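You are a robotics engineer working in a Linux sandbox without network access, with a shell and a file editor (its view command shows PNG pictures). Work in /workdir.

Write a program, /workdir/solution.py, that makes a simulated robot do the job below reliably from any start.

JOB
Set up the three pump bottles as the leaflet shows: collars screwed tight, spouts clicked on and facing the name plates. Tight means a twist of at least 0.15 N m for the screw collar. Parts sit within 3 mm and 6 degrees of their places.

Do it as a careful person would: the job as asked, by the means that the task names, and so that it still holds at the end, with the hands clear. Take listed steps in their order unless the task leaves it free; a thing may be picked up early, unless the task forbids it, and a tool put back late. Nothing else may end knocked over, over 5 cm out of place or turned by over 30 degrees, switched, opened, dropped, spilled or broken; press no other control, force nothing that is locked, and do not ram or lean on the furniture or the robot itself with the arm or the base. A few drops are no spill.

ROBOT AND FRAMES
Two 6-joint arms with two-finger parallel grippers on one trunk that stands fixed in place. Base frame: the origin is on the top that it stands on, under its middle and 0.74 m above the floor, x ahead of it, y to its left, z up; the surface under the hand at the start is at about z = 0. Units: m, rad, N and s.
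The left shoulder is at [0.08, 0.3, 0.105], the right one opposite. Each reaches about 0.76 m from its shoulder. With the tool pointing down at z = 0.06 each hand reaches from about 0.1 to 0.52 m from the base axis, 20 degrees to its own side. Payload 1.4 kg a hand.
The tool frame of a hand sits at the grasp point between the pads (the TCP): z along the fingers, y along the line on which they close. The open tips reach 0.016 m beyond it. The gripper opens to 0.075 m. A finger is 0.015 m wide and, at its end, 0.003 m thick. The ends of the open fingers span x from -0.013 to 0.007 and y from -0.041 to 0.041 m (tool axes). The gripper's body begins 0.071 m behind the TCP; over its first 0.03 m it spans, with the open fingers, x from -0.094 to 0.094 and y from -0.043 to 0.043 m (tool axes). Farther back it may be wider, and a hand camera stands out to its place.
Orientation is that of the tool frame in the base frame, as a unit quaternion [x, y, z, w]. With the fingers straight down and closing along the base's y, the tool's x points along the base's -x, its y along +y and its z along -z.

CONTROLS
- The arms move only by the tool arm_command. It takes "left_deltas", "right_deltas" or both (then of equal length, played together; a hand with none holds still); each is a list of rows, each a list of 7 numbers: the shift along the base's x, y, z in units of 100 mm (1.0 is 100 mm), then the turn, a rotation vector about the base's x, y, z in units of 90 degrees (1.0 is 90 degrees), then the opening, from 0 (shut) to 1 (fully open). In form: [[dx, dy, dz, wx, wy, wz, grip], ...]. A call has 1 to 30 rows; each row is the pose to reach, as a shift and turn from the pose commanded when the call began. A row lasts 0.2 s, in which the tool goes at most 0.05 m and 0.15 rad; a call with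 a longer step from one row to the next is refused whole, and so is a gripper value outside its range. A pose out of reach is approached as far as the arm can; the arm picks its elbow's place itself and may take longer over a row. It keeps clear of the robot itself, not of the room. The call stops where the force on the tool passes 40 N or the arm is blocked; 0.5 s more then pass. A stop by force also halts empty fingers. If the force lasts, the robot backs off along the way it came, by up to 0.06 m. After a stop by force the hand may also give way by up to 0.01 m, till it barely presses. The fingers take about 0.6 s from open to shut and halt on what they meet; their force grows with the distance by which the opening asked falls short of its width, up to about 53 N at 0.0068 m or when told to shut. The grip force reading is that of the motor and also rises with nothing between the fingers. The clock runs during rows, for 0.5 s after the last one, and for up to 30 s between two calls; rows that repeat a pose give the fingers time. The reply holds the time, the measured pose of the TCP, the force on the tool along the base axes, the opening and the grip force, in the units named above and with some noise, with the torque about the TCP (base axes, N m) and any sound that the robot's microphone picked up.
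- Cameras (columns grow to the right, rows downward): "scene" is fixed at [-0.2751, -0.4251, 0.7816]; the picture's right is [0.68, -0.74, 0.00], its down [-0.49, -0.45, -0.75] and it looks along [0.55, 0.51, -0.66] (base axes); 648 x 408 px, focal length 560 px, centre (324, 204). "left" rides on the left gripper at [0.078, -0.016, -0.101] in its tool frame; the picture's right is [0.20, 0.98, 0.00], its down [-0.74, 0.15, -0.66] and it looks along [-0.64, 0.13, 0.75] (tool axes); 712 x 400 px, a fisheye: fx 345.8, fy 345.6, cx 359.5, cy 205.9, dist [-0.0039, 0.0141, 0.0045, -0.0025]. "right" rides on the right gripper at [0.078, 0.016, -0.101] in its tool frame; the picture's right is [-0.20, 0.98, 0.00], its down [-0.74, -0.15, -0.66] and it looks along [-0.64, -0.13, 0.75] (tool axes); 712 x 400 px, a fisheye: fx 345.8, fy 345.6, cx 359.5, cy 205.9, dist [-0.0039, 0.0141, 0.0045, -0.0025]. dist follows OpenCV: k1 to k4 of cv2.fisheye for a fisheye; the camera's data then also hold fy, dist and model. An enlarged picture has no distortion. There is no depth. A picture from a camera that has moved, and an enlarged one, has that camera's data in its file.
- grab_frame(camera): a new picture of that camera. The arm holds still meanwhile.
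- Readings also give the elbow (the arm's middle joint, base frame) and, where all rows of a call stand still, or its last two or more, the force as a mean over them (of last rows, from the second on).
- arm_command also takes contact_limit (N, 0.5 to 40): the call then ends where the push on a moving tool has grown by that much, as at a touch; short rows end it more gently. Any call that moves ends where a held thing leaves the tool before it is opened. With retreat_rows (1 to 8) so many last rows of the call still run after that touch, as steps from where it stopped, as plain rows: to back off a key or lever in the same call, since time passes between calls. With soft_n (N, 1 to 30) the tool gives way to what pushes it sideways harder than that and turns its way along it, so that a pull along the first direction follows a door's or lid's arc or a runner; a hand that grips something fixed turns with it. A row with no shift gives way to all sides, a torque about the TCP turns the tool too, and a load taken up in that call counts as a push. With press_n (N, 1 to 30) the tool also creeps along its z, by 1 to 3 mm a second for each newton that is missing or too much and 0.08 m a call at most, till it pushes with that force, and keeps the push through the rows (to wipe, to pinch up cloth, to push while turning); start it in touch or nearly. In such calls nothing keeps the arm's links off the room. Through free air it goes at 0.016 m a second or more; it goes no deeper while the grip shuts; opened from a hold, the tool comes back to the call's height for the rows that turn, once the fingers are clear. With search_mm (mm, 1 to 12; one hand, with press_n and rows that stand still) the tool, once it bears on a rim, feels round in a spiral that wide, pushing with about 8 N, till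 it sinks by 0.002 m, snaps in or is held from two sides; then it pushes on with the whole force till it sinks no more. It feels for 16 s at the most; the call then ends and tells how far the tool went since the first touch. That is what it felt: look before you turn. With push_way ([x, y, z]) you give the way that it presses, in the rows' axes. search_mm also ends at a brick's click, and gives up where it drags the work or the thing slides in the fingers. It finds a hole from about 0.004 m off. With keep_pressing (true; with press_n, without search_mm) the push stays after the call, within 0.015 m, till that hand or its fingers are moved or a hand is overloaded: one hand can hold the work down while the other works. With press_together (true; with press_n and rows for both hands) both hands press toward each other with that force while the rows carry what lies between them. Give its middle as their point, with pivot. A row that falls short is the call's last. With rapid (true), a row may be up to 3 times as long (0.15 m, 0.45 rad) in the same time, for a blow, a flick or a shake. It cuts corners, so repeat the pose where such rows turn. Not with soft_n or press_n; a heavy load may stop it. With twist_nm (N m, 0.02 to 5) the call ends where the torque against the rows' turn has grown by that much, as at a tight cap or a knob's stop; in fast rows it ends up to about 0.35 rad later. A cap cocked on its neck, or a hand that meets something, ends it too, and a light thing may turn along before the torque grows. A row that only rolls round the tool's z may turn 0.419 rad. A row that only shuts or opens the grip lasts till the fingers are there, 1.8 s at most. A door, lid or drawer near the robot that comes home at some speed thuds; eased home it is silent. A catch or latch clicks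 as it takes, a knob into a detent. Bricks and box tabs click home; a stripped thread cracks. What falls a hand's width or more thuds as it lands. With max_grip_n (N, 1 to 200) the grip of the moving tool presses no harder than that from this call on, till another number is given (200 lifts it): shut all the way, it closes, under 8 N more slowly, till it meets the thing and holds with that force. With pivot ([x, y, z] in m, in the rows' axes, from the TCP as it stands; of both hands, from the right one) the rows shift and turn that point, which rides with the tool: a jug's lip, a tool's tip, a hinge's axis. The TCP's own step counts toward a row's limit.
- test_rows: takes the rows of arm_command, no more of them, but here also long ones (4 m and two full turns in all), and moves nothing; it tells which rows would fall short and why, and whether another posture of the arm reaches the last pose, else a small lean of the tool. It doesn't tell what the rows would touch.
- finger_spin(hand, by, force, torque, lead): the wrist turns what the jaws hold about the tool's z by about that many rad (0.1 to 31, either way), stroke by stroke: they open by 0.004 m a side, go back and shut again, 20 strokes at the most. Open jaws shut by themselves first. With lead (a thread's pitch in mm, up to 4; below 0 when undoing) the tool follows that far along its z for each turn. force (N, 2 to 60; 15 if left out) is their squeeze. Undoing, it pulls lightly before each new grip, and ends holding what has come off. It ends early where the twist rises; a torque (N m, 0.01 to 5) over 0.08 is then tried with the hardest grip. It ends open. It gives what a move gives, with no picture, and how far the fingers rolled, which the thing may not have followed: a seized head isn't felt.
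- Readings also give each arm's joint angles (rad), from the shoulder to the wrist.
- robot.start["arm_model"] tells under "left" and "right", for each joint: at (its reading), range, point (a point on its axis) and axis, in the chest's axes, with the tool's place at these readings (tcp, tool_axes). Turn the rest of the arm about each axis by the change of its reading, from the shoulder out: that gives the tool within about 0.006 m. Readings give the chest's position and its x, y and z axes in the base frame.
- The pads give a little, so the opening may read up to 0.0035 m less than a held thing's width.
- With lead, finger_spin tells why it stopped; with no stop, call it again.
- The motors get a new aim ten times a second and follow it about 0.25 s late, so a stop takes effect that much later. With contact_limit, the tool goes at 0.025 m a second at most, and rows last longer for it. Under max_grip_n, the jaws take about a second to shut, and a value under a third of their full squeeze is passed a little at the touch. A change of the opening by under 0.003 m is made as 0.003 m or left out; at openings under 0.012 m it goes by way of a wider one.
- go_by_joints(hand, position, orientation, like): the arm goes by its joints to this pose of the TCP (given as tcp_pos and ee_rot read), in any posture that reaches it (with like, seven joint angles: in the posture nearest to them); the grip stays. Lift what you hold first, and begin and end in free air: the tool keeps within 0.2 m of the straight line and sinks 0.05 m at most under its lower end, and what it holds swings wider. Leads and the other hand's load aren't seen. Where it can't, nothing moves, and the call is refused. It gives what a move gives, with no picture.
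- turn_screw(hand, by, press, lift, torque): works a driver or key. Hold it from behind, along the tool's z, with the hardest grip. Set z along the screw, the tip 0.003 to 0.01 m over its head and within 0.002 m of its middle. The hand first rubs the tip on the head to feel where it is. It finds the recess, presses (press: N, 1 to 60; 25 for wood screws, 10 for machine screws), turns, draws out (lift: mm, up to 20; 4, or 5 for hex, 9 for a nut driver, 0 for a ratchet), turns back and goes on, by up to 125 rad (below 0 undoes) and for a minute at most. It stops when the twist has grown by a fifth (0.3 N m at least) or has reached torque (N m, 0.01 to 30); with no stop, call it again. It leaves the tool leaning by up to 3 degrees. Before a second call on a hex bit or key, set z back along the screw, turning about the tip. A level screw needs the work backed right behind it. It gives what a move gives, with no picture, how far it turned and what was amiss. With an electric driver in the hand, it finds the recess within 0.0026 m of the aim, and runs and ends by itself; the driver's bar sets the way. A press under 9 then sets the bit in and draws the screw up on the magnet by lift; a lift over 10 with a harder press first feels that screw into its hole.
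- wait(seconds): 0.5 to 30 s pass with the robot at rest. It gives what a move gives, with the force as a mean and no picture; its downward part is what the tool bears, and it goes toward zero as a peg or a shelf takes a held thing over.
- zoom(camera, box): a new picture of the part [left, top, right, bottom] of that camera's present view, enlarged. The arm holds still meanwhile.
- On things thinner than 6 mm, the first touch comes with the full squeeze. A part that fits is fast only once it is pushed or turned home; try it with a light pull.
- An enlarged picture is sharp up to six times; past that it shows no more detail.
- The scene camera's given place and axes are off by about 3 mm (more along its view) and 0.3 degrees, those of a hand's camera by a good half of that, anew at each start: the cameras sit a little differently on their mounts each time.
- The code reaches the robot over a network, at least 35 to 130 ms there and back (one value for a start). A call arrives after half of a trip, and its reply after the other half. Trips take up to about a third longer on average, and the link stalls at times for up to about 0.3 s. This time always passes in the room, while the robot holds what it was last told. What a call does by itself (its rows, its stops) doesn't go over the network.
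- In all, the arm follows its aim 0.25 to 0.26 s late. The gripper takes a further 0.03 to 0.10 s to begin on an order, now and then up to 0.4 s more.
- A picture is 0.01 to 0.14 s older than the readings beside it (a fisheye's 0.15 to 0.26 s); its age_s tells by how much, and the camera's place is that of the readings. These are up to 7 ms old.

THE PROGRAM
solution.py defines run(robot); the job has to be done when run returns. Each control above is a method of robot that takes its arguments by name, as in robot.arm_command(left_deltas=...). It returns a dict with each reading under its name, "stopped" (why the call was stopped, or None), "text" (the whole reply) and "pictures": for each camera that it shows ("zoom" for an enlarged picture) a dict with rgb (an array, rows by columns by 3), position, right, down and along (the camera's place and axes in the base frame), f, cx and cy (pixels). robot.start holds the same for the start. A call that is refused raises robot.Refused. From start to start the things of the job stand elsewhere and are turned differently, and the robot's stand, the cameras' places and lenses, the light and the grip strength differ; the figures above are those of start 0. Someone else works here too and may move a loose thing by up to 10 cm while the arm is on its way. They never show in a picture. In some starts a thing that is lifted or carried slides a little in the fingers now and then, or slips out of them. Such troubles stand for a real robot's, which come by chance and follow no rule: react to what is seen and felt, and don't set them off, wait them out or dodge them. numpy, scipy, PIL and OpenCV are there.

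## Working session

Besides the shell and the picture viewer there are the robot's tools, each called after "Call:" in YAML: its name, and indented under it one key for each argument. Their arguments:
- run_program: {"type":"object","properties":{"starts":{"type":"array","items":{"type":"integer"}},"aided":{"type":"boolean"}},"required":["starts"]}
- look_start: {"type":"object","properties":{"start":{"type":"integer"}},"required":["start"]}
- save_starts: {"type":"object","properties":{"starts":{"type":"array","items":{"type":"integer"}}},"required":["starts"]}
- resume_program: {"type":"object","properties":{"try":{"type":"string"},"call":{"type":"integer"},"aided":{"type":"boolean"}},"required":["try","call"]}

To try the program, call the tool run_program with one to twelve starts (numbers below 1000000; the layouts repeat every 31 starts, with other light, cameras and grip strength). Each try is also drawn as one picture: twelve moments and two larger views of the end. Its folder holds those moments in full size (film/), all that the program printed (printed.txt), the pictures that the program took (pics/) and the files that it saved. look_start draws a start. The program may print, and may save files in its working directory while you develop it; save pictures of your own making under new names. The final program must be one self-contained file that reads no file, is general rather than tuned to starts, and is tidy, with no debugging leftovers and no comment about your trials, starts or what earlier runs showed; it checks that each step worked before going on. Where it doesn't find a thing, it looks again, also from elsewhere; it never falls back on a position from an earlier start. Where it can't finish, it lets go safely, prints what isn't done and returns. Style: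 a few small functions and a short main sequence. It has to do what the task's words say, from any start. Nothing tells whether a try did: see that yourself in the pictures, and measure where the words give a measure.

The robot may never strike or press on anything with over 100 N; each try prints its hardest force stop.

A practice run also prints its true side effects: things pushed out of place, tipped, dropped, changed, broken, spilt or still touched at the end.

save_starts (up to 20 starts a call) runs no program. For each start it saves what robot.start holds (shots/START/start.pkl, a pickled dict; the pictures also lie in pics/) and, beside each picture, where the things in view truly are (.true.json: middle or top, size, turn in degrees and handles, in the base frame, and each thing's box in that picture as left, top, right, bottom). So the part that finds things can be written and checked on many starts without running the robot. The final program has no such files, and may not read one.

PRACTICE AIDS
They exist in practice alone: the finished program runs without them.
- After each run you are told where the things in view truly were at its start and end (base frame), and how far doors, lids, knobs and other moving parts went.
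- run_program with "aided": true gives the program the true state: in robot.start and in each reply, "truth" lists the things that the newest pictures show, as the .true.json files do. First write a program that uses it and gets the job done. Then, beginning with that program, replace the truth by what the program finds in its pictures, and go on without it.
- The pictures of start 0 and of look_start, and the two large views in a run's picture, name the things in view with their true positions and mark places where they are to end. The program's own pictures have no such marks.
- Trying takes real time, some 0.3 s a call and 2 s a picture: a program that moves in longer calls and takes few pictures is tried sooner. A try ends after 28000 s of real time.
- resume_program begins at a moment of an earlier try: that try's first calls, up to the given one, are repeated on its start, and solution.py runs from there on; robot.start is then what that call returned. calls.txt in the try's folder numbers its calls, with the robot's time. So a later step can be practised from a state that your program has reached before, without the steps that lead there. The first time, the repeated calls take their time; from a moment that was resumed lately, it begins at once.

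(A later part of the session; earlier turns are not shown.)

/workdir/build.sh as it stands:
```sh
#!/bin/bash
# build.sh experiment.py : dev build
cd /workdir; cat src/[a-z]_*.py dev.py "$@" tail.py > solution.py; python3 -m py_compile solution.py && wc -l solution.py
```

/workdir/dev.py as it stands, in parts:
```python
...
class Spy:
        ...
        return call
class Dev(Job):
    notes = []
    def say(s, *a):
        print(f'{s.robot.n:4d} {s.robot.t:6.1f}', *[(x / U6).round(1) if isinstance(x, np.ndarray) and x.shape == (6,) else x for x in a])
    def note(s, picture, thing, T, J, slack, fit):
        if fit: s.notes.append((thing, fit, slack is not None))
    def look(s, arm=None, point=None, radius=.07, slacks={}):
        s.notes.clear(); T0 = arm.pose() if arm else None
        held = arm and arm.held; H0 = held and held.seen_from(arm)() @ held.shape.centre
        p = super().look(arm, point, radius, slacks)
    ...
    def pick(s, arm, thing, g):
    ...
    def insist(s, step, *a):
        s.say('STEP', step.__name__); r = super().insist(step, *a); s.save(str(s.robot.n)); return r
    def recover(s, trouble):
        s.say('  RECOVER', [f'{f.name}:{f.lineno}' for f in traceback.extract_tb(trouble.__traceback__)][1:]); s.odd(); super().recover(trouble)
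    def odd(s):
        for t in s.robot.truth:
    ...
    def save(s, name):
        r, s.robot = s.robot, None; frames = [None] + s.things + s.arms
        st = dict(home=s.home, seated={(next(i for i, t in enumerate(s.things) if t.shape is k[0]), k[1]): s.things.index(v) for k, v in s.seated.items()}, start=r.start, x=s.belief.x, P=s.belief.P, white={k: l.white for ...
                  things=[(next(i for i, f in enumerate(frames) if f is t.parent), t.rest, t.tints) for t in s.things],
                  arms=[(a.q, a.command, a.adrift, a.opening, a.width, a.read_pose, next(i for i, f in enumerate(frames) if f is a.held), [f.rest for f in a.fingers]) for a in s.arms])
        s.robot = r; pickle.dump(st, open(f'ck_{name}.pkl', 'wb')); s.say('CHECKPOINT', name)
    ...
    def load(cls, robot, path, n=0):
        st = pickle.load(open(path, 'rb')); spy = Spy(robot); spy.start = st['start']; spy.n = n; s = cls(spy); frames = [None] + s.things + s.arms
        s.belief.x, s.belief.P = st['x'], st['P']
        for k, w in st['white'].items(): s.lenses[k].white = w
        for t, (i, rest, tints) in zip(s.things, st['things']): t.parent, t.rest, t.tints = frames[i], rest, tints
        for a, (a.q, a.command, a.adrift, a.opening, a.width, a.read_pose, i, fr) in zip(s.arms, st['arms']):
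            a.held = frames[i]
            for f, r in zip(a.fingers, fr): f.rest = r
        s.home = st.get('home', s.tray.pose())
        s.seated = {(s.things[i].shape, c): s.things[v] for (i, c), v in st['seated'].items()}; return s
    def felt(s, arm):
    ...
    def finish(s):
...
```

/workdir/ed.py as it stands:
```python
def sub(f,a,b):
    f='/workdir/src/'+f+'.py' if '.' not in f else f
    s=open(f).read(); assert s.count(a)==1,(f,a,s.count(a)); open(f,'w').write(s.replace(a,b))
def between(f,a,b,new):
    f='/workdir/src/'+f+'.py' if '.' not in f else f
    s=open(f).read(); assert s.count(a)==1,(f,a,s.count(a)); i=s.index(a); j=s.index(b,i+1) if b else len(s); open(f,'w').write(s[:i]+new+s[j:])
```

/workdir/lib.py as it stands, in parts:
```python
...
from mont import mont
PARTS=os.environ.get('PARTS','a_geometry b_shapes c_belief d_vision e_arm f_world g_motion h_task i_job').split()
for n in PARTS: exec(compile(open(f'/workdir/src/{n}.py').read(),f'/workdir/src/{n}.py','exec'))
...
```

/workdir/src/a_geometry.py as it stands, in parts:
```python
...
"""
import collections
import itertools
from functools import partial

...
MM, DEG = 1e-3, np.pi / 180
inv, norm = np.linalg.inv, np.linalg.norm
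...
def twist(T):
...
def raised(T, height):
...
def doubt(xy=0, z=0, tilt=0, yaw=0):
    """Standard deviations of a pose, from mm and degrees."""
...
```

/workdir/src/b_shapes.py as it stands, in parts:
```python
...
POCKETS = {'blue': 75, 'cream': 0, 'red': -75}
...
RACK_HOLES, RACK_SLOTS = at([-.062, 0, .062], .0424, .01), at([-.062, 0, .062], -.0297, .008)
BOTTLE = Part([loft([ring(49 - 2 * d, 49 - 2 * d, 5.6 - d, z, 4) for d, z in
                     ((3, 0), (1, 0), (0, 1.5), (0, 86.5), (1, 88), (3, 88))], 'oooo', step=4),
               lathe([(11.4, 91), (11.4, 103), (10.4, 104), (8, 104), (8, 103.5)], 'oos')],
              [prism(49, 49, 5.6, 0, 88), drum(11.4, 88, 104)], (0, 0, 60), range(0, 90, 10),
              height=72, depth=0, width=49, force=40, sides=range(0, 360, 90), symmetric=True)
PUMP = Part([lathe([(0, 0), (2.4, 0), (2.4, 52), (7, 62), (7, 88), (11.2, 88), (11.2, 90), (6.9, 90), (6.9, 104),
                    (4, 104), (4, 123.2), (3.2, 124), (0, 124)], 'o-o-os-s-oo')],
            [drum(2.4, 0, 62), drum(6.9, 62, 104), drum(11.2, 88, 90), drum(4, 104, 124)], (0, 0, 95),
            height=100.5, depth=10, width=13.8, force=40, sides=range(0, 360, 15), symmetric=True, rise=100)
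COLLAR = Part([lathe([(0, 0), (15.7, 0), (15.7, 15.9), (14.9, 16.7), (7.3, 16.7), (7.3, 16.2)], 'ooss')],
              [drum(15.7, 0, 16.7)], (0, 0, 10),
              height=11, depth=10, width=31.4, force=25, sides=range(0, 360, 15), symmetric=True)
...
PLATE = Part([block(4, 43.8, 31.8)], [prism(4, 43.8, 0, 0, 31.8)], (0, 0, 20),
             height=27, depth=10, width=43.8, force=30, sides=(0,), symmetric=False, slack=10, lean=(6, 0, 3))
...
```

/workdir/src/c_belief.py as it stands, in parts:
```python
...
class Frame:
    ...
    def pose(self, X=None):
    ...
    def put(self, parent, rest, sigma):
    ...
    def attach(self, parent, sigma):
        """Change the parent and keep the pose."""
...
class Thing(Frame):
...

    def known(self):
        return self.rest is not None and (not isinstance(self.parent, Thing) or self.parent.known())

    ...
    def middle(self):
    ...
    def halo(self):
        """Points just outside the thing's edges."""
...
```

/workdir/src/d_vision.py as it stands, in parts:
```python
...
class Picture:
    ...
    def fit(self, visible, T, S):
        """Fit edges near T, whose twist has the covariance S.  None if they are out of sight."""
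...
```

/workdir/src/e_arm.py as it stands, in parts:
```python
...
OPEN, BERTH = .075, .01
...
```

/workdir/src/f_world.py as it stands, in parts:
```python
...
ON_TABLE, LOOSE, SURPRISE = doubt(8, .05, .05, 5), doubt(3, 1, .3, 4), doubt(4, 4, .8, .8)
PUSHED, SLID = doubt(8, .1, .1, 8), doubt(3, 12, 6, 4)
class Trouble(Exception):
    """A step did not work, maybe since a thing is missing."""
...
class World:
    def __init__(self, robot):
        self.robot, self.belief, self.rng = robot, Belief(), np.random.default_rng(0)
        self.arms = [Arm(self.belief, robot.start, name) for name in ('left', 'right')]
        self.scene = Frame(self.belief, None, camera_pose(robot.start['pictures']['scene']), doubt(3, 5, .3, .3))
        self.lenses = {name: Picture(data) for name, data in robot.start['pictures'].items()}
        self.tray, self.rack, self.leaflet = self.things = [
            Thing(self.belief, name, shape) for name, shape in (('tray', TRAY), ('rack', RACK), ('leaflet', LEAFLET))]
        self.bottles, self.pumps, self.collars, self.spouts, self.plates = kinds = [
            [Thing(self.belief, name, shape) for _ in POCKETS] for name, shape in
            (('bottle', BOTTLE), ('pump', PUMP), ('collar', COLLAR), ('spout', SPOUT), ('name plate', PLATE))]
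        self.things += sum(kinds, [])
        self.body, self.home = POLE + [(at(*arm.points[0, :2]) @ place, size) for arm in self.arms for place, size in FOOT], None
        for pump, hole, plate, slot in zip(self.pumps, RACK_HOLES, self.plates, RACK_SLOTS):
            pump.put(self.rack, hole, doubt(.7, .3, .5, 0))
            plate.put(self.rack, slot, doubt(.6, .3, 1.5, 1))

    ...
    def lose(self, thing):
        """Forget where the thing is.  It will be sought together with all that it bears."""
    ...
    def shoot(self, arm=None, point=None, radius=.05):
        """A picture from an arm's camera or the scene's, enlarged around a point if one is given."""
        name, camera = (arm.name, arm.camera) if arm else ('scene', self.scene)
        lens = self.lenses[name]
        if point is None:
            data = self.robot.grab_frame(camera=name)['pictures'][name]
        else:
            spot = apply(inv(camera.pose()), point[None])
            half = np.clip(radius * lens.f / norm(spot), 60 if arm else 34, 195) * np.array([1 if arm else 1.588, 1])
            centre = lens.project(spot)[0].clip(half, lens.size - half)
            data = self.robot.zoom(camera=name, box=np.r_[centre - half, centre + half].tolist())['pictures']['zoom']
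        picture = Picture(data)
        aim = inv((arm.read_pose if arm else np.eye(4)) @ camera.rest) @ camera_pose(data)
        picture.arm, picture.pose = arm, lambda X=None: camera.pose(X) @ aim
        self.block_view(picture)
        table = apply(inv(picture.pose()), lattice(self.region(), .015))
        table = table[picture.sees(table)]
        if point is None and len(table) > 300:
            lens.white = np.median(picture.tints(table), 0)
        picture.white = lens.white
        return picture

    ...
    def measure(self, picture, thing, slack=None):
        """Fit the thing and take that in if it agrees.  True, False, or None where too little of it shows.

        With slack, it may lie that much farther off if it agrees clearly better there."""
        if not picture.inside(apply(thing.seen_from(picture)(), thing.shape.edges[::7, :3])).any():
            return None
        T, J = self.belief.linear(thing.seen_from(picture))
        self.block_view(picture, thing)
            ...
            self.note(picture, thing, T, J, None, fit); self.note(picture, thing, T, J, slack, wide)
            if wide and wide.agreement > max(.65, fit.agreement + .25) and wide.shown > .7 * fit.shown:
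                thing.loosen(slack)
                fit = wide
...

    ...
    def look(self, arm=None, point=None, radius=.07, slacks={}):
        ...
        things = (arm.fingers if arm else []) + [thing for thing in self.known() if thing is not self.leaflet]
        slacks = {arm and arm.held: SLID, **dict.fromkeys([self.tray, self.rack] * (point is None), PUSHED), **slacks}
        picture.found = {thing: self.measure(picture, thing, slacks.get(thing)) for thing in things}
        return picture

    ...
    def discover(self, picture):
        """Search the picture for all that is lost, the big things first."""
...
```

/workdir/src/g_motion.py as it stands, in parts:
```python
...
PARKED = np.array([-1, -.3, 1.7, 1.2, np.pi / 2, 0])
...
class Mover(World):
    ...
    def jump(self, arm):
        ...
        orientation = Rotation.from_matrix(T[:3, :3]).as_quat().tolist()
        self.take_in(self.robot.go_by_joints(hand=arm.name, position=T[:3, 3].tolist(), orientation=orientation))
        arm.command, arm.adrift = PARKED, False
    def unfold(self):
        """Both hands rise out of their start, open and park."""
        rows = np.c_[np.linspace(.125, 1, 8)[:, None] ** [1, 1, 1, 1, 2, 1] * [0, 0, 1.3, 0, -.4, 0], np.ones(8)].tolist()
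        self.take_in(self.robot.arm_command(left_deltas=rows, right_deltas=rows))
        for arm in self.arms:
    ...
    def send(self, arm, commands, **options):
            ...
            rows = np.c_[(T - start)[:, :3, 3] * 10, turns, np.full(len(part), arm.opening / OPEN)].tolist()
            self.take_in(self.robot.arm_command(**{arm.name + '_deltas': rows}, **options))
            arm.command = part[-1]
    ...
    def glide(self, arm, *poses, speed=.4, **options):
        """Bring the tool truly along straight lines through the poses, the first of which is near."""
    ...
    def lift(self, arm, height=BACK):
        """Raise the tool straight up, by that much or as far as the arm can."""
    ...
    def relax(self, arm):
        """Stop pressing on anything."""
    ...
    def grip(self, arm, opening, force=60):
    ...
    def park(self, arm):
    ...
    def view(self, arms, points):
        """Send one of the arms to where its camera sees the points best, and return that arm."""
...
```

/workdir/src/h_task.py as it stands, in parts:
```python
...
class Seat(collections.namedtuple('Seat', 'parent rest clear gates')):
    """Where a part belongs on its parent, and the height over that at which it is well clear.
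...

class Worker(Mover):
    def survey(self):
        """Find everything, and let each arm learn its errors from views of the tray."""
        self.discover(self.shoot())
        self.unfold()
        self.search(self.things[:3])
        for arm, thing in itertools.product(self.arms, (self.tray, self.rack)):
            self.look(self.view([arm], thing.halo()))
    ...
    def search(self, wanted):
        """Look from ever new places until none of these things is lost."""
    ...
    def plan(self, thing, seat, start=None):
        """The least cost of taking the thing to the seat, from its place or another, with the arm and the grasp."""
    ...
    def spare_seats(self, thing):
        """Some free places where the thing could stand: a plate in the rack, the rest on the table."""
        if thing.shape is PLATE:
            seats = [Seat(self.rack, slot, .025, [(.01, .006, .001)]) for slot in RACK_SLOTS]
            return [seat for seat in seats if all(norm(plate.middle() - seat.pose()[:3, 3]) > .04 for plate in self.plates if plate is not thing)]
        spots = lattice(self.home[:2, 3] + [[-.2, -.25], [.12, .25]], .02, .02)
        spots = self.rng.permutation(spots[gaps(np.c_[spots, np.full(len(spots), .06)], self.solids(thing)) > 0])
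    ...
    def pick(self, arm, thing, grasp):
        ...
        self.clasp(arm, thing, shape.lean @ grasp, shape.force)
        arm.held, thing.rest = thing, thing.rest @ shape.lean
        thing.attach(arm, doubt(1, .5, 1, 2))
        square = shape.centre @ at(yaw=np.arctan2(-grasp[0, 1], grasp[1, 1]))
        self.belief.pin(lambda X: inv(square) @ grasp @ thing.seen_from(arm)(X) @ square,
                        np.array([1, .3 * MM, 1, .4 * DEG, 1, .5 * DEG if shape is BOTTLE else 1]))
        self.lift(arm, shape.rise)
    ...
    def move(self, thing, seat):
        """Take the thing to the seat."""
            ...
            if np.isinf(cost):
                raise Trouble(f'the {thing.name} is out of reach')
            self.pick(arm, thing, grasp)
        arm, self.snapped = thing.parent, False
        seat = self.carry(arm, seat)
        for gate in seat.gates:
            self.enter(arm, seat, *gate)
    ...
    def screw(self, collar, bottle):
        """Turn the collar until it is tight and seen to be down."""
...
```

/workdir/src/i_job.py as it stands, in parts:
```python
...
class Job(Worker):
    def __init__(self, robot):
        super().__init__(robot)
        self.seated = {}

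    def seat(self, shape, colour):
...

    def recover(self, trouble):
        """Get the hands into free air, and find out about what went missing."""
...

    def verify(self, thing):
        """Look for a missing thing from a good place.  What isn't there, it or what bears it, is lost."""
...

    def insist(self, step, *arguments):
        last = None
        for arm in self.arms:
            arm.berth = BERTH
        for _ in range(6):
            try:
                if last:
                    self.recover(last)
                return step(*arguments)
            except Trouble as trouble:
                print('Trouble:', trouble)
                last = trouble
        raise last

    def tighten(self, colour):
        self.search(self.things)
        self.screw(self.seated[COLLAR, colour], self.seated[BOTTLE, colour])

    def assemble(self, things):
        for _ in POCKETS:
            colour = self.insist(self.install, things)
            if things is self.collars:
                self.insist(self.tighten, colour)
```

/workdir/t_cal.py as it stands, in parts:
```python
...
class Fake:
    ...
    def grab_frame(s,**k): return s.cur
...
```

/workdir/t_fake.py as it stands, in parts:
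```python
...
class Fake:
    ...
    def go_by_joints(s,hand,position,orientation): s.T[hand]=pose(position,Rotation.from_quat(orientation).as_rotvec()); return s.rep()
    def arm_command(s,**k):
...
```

```bash
cd /workdir && python3 - <<'E'
from ed import *
sub('f_world', """            if wide and wide.agreement > max(.65, fit.agreement + .25) and wide.shown > .7 * fit.shown:
""", """            if (wide and wide.agreement > max(.65, fit.agreement + .25) and wide.shown > .7 * fit.shown
                    and (thing.parent not in self.arms or wide.twist[2] < .008)):
""")
sub('f_world', "With slack, it may lie that much farther off if it agrees clearly better there.", "With slack, it may lie that much farther off if it agrees clearly better there; a held thing hardly rises.")
sub('f_world', "        slacks = {arm and arm.held: SLID, **dict.fromkeys([self.tray, self.rack] * (point is None), PUSHED), **slacks}\n",
 "        slacks = ({self.tray: PUSHED, self.rack: PUSHED} if point is None else {arm and arm.held: SLID}) | slacks\n")
sub('h_task', """        arm.held, thing.rest = thing, thing.rest @ shape.lean
        thing.attach(arm, doubt(1, .5, 1, 2))
""", """        arm.held = thing
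        thing.attach(arm, doubt(1, .5, 1, 2))
""")
sub('h_task', "np.array([1, .3 * MM, 1, .4 * DEG, 1, .5 * DEG if shape is BOTTLE else 1]))",
 "np.array([1, .3 * MM, 1, (2.5 if shape is PLATE else .4) * DEG, 1, .5 * DEG if shape is BOTTLE else 1]))")
sub('h_task', """                raise Trouble(f'the {thing.name} is out of reach')
            self.pick(arm, thing, grasp)
        arm, self.snapped = thing.parent, False
""", """                raise Trouble(f'the {thing.name} is out of reach')
            self.origin = Seat(thing.parent, thing.rest, 0, [])
            self.pick(arm, thing, grasp)
        arm, self.target, self.snapped = thing.parent, seat, False
""")
sub('h_task', "class Worker(Mover):\n    def survey(self):\n", "class Worker(Mover):\n    origin = target = None\n\n    def survey(self):\n")
sub('h_task', """        self.discover(self.shoot())
        self.unfold()
        self.search(self.things[:3])
""", """        self.search(self.things[:3])
""")
sub('h_task', """        \"\"\"Some free places where the thing could stand: a plate in the rack, the rest on the table.\"\"\"
        if thing.shape is PLATE:
            seats = [Seat(self.rack, slot, .025, [(.01, .006, .001)]) for slot in RACK_SLOTS]
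            return [seat for seat in seats if all(norm(plate.middle() - seat.pose()[:3, 3]) > .04 for plate in self.plates if plate is not thing)]
""", """        \"\"\"Some free places where the thing could stand: a plate or pump in the rack, the rest on the table.\"\"\"
        if thing.shape in (PLATE, PUMP):
            seats = ([Seat(self.rack, slot, .025, [(.01, .006, .001)]) for slot in RACK_SLOTS] if thing.shape is PLATE else
                     [Seat(self.rack, hole, .103, [(.088, .007, .004)]) for hole in RACK_HOLES])
            taken = [other.pose() for other in self.known() if other.parent is self.rack and other is not thing]
            return [seat for seat in seats if all(norm((T - seat.pose())[:2, 3]) > .03 for T in taken)]
""")
between('i_job', "    def recover(self, trouble):", "    def verify(self, thing):", '''    def recover(self, missing):
        """Get the hands into free air, and find out about what went missing."""
        for arm in self.arms:
            thing = arm.held
            if thing and arm.width < thing.shape.width - .005:
                arm.held = None
                self.lose(thing)
                self.lift(arm)
                self.retrace(thing)
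            elif thing:
                self.relax(arm)
                self.lift(arm, thing.shape.rise)
            elif norm(arm.q - PARKED) > .2:
                self.grip(arm, min(max(arm.opening, arm.width + .012), OPEN))
                self.lift(arm)
        if missing and missing.known():
            self.verify(missing)

    def retrace(self, thing):
        """See if a dropped thing fell back to where it came from, or onto the seat that it was bound for."""
        for seat in filter(None, (self.origin, self.target)):
            thing.put(seat.parent, seat.rest, LOOSE)
            if self.look(self.view(self.arms, thing.halo()), thing.middle()).found[thing]:
                return
        self.lose(thing)

''')
between('i_job', "    def insist(self, step, *arguments):", "    def tighten(self", '''    def insist(self, step, *arguments):
        """Do the step, and begin it anew after a trouble."""
        last = None
        for arm in self.arms:
            arm.berth = BERTH
        for _ in range(6):
            try:
                if last:
                    self.recover(last.missing)
                return step(*arguments)
            except Trouble as trouble:
                print('Trouble:', trouble)
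                last = trouble
        raise last

''')
between('i_job', "    def tighten(self", None, '''    def tighten(self, colour):
        self.search(self.things)
        self.screw(self.seated[COLLAR, colour], self.seated[BOTTLE, colour])
        self.tight.append(colour)

    def assemble(self, things):
        for _ in POCKETS:
            colour = self.insist(self.install, things)
            if things is self.collars:
                self.insist(self.tighten, colour)

    def withdraw(self):
        """Set down what is still held, and park."""
        for arm in self.arms:
            if arm.held:
                self.move(arm.held, min(self.spare_seats(arm.held), key=lambda seat: self.plan(arm.held, seat)[0]))
        for arm in self.arms:
            self.park(arm)

    def let_go(self):
        """The last resort: lower what is held till it touches, and open the hand."""
        for arm in self.arms:
            if arm.held:
                with contextlib.suppress(Trouble):
                    self.glide(arm, arm.pose(), raised(arm.pose(), -arm.held.pose()[2, 3]), speed=.2, contact_limit=20)
                with contextlib.suppress(Trouble):
                    self.grip(arm, arm.held.shape.gape)
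                    self.lift(arm)

    def report(self):
        undone = [f'{things[0].name} ({colour})' for things in self.kinds for colour in POCKETS
                  if (things[0].shape, colour) not in self.seated]
        undone += [f'tightening ({colour})' for colour in POCKETS if colour not in self.tight]
        print('Not done: ' + ', '.join(undone) if undone else 'The three pump bottles are set up.')


def run(robot):
    job = Job(robot)
    try:
        job.discover(job.shoot())
        job.insist(job.unfold)
        job.insist(job.survey)
        for things in job.kinds:
            job.assemble(things)
    except Trouble as trouble:
        print('Giving up:', trouble)
    try:
        job.insist(job.withdraw)
    except Trouble:
        job.let_go()
    job.report()
''')
sub('i_job', "        self.seated = {}\n", "        self.seated, self.tight = {}, []\n")
sub('f_world', "self.spouts, self.plates = kinds = [", "self.spouts, self.plates = self.kinds = [")
sub('f_world', "sum(kinds, [])", "sum(self.kinds, [])")
sub('a_geometry', "import collections\n", "import collections\nimport contextlib\n")
sub('f_world', "    def known(self):\n", '''    def ask(self, control, **arguments):
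        try:
            return getattr(self.robot, control)(**arguments)
        except self.robot.Refused as refusal:
            raise Trouble(f'{control} was refused: {refusal}')

    def known(self):
''')
sub('f_world', "self.robot.grab_frame(camera=name)", "self.ask('grab_frame', camera=name)")
sub('f_world', "self.robot.zoom(camera=name, ", "self.ask('zoom', camera=name, ")
sub('g_motion', "self.robot.go_by_joints(hand", "self.ask('go_by_joints', hand")
sub('g_motion', "self.robot.arm_command(left_deltas", "self.ask('arm_command', left_deltas")
sub('g_motion', "self.robot.arm_command(**{", "self.ask('arm_command', **{")
sub('dev.py', """    def recover(s, trouble):
        s.say('  RECOVER', [f'{f.name}:{f.lineno}' for f in traceback.extract_tb(trouble.__traceback__)][1:]); s.odd(); super().recover(trouble)
""", """    def recover(s, missing):
        s.say('  RECOVER', Trouble.where); s.odd(); super().recover(missing)
    def retrace(s, thing):
        super().retrace(thing); s.say('  RETRACED', thing.name, thing.known()); s.odd()
    def report(s):
        super().report(); s.finish()
""")
sub('dev.py', "class Dev(Job):\n", """_init = Trouble.__init__
def _trace(s, *a): Trouble.where = [f'{f.name}:{f.lineno}' for f in traceback.extract_stack()][-9:-1:2]; _init(s, *a)
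Trouble.__init__ = _trace
class Dev(Job):
""")
sub('dev.py', "(next(i for i, t in enumerate(s.things) if t.shape is k[0]), k[1]): s.things.index(v) for k, v in s.seated.items()}, ", "(next(i for i, t in enumerate(s.things) if t.shape is k[0]), k[1]): s.things.index(v) for k, v in s.seated.items()}, tight=s.tight, ")
sub('dev.py', "        s.home = st.get('home', s.tray.pose())\n", "        s.home, s.tight = st.get('home', s.tray.pose()), st.get('tight', [])\n")
open('x20.py','w').write('''_job = run
Job = Dev
def run(robot):
    try: _job(Spy(robot))
    except Exception:
        traceback.print_exc(file=sys.stdout); pickle.dump(Spy.log, open('log.pkl', 'wb'))
    print('\\n' * 60)
''')
E
./build.sh x20.py; grep -n "unfold" -A8 src/g_motion.py | head -20
```

```text
1641 solution.py
23:    def unfold(self):
24-        """Both hands rise out of their start, open and park."""
25-        rows = np.c_[np.linspace(.125, 1, 8)[:, None] ** [1, 1, 1, 1, 2, 1] * [0, 0, 1.3, 0, -.4, 0], np.ones(8)].tolist()
26-        self.take_in(self.ask('arm_command', left_deltas=rows, right_deltas=rows))
27-        for arm in self.arms:
28-            self.jump(arm)
29-
30-    def send(self, arm, commands, **options):
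31-        """Play joint commands, one to a row."""
```

```bash
cd /workdir && python3 - <<'E'
from ed import *
between('i_job', "    def recover(self, missing):", "    def retrace(self, thing):", '''    def recover(self, missing):
        """Get the hands into free air, and find out about what went missing."""
        for arm in self.arms:
            thing = arm.held
            if thing and arm.width > thing.shape.width - .005:
                self.relax(arm)
                self.lift(arm, thing.shape.rise)
            elif norm(arm.q - PARKED) > .2:
                arm.held = None
                self.grip(arm, min(max(arm.opening, arm.width + .012), OPEN))
                self.lift(arm)
                if thing:
                    return self.retrace(thing)
        if missing and missing.known():
            self.verify(missing)

''')
sub('i_job', """                arm.held = None
                self.grip(arm, min(""", """                if thing:
                    arm.held = None
                    self.lose(thing)
                self.grip(arm, min(""")
sub('i_job', "        job.insist(job.unfold)\n", "        job.unfold()\n")
E
./build.sh x20.py; sed -n '/def recover/,/def insist/p' src/i_job.py
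```

```text
1641 solution.py
    def recover(self, missing):
        """Get the hands into free air, and find out about what went missing."""
        for arm in self.arms:
            thing = arm.held
            if thing and arm.width > thing.shape.width - .005:
                self.relax(arm)
                self.lift(arm, thing.shape.rise)
            elif norm(arm.q - PARKED) > .2:
                if thing:
                    arm.held = None
                    self.lose(thing)
                self.grip(arm, min(max(arm.opening, arm.width + .012), OPEN))
                self.lift(arm)
                if thing:
                    return self.retrace(thing)
        if missing and missing.known():
            self.verify(missing)

    def retrace(self, thing):
        """See if a dropped thing fell back to where it came from, or onto the seat that it was bound for."""
        for seat in filter(None, (self.origin, self.target)):
            thing.put(seat.parent, seat.rest, LOOSE)
            if self.look(self.view(self.arms, thing.halo()), thing.middle()).found[thing]:
                return
        self.lose(thing)

    def verify(self, thing):
        """Look for a missing thing from a good place.  What isn't there, it or what bears it, is lost."""
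        arm = self.view([arm for arm in self.arms if arm.held] or self.arms, thing.halo())
        for suspect in thing.base(), thing:
            if not self.spot(arm, suspect):
                return self.lose(suspect)

    def insist(self, step, *arguments):
```

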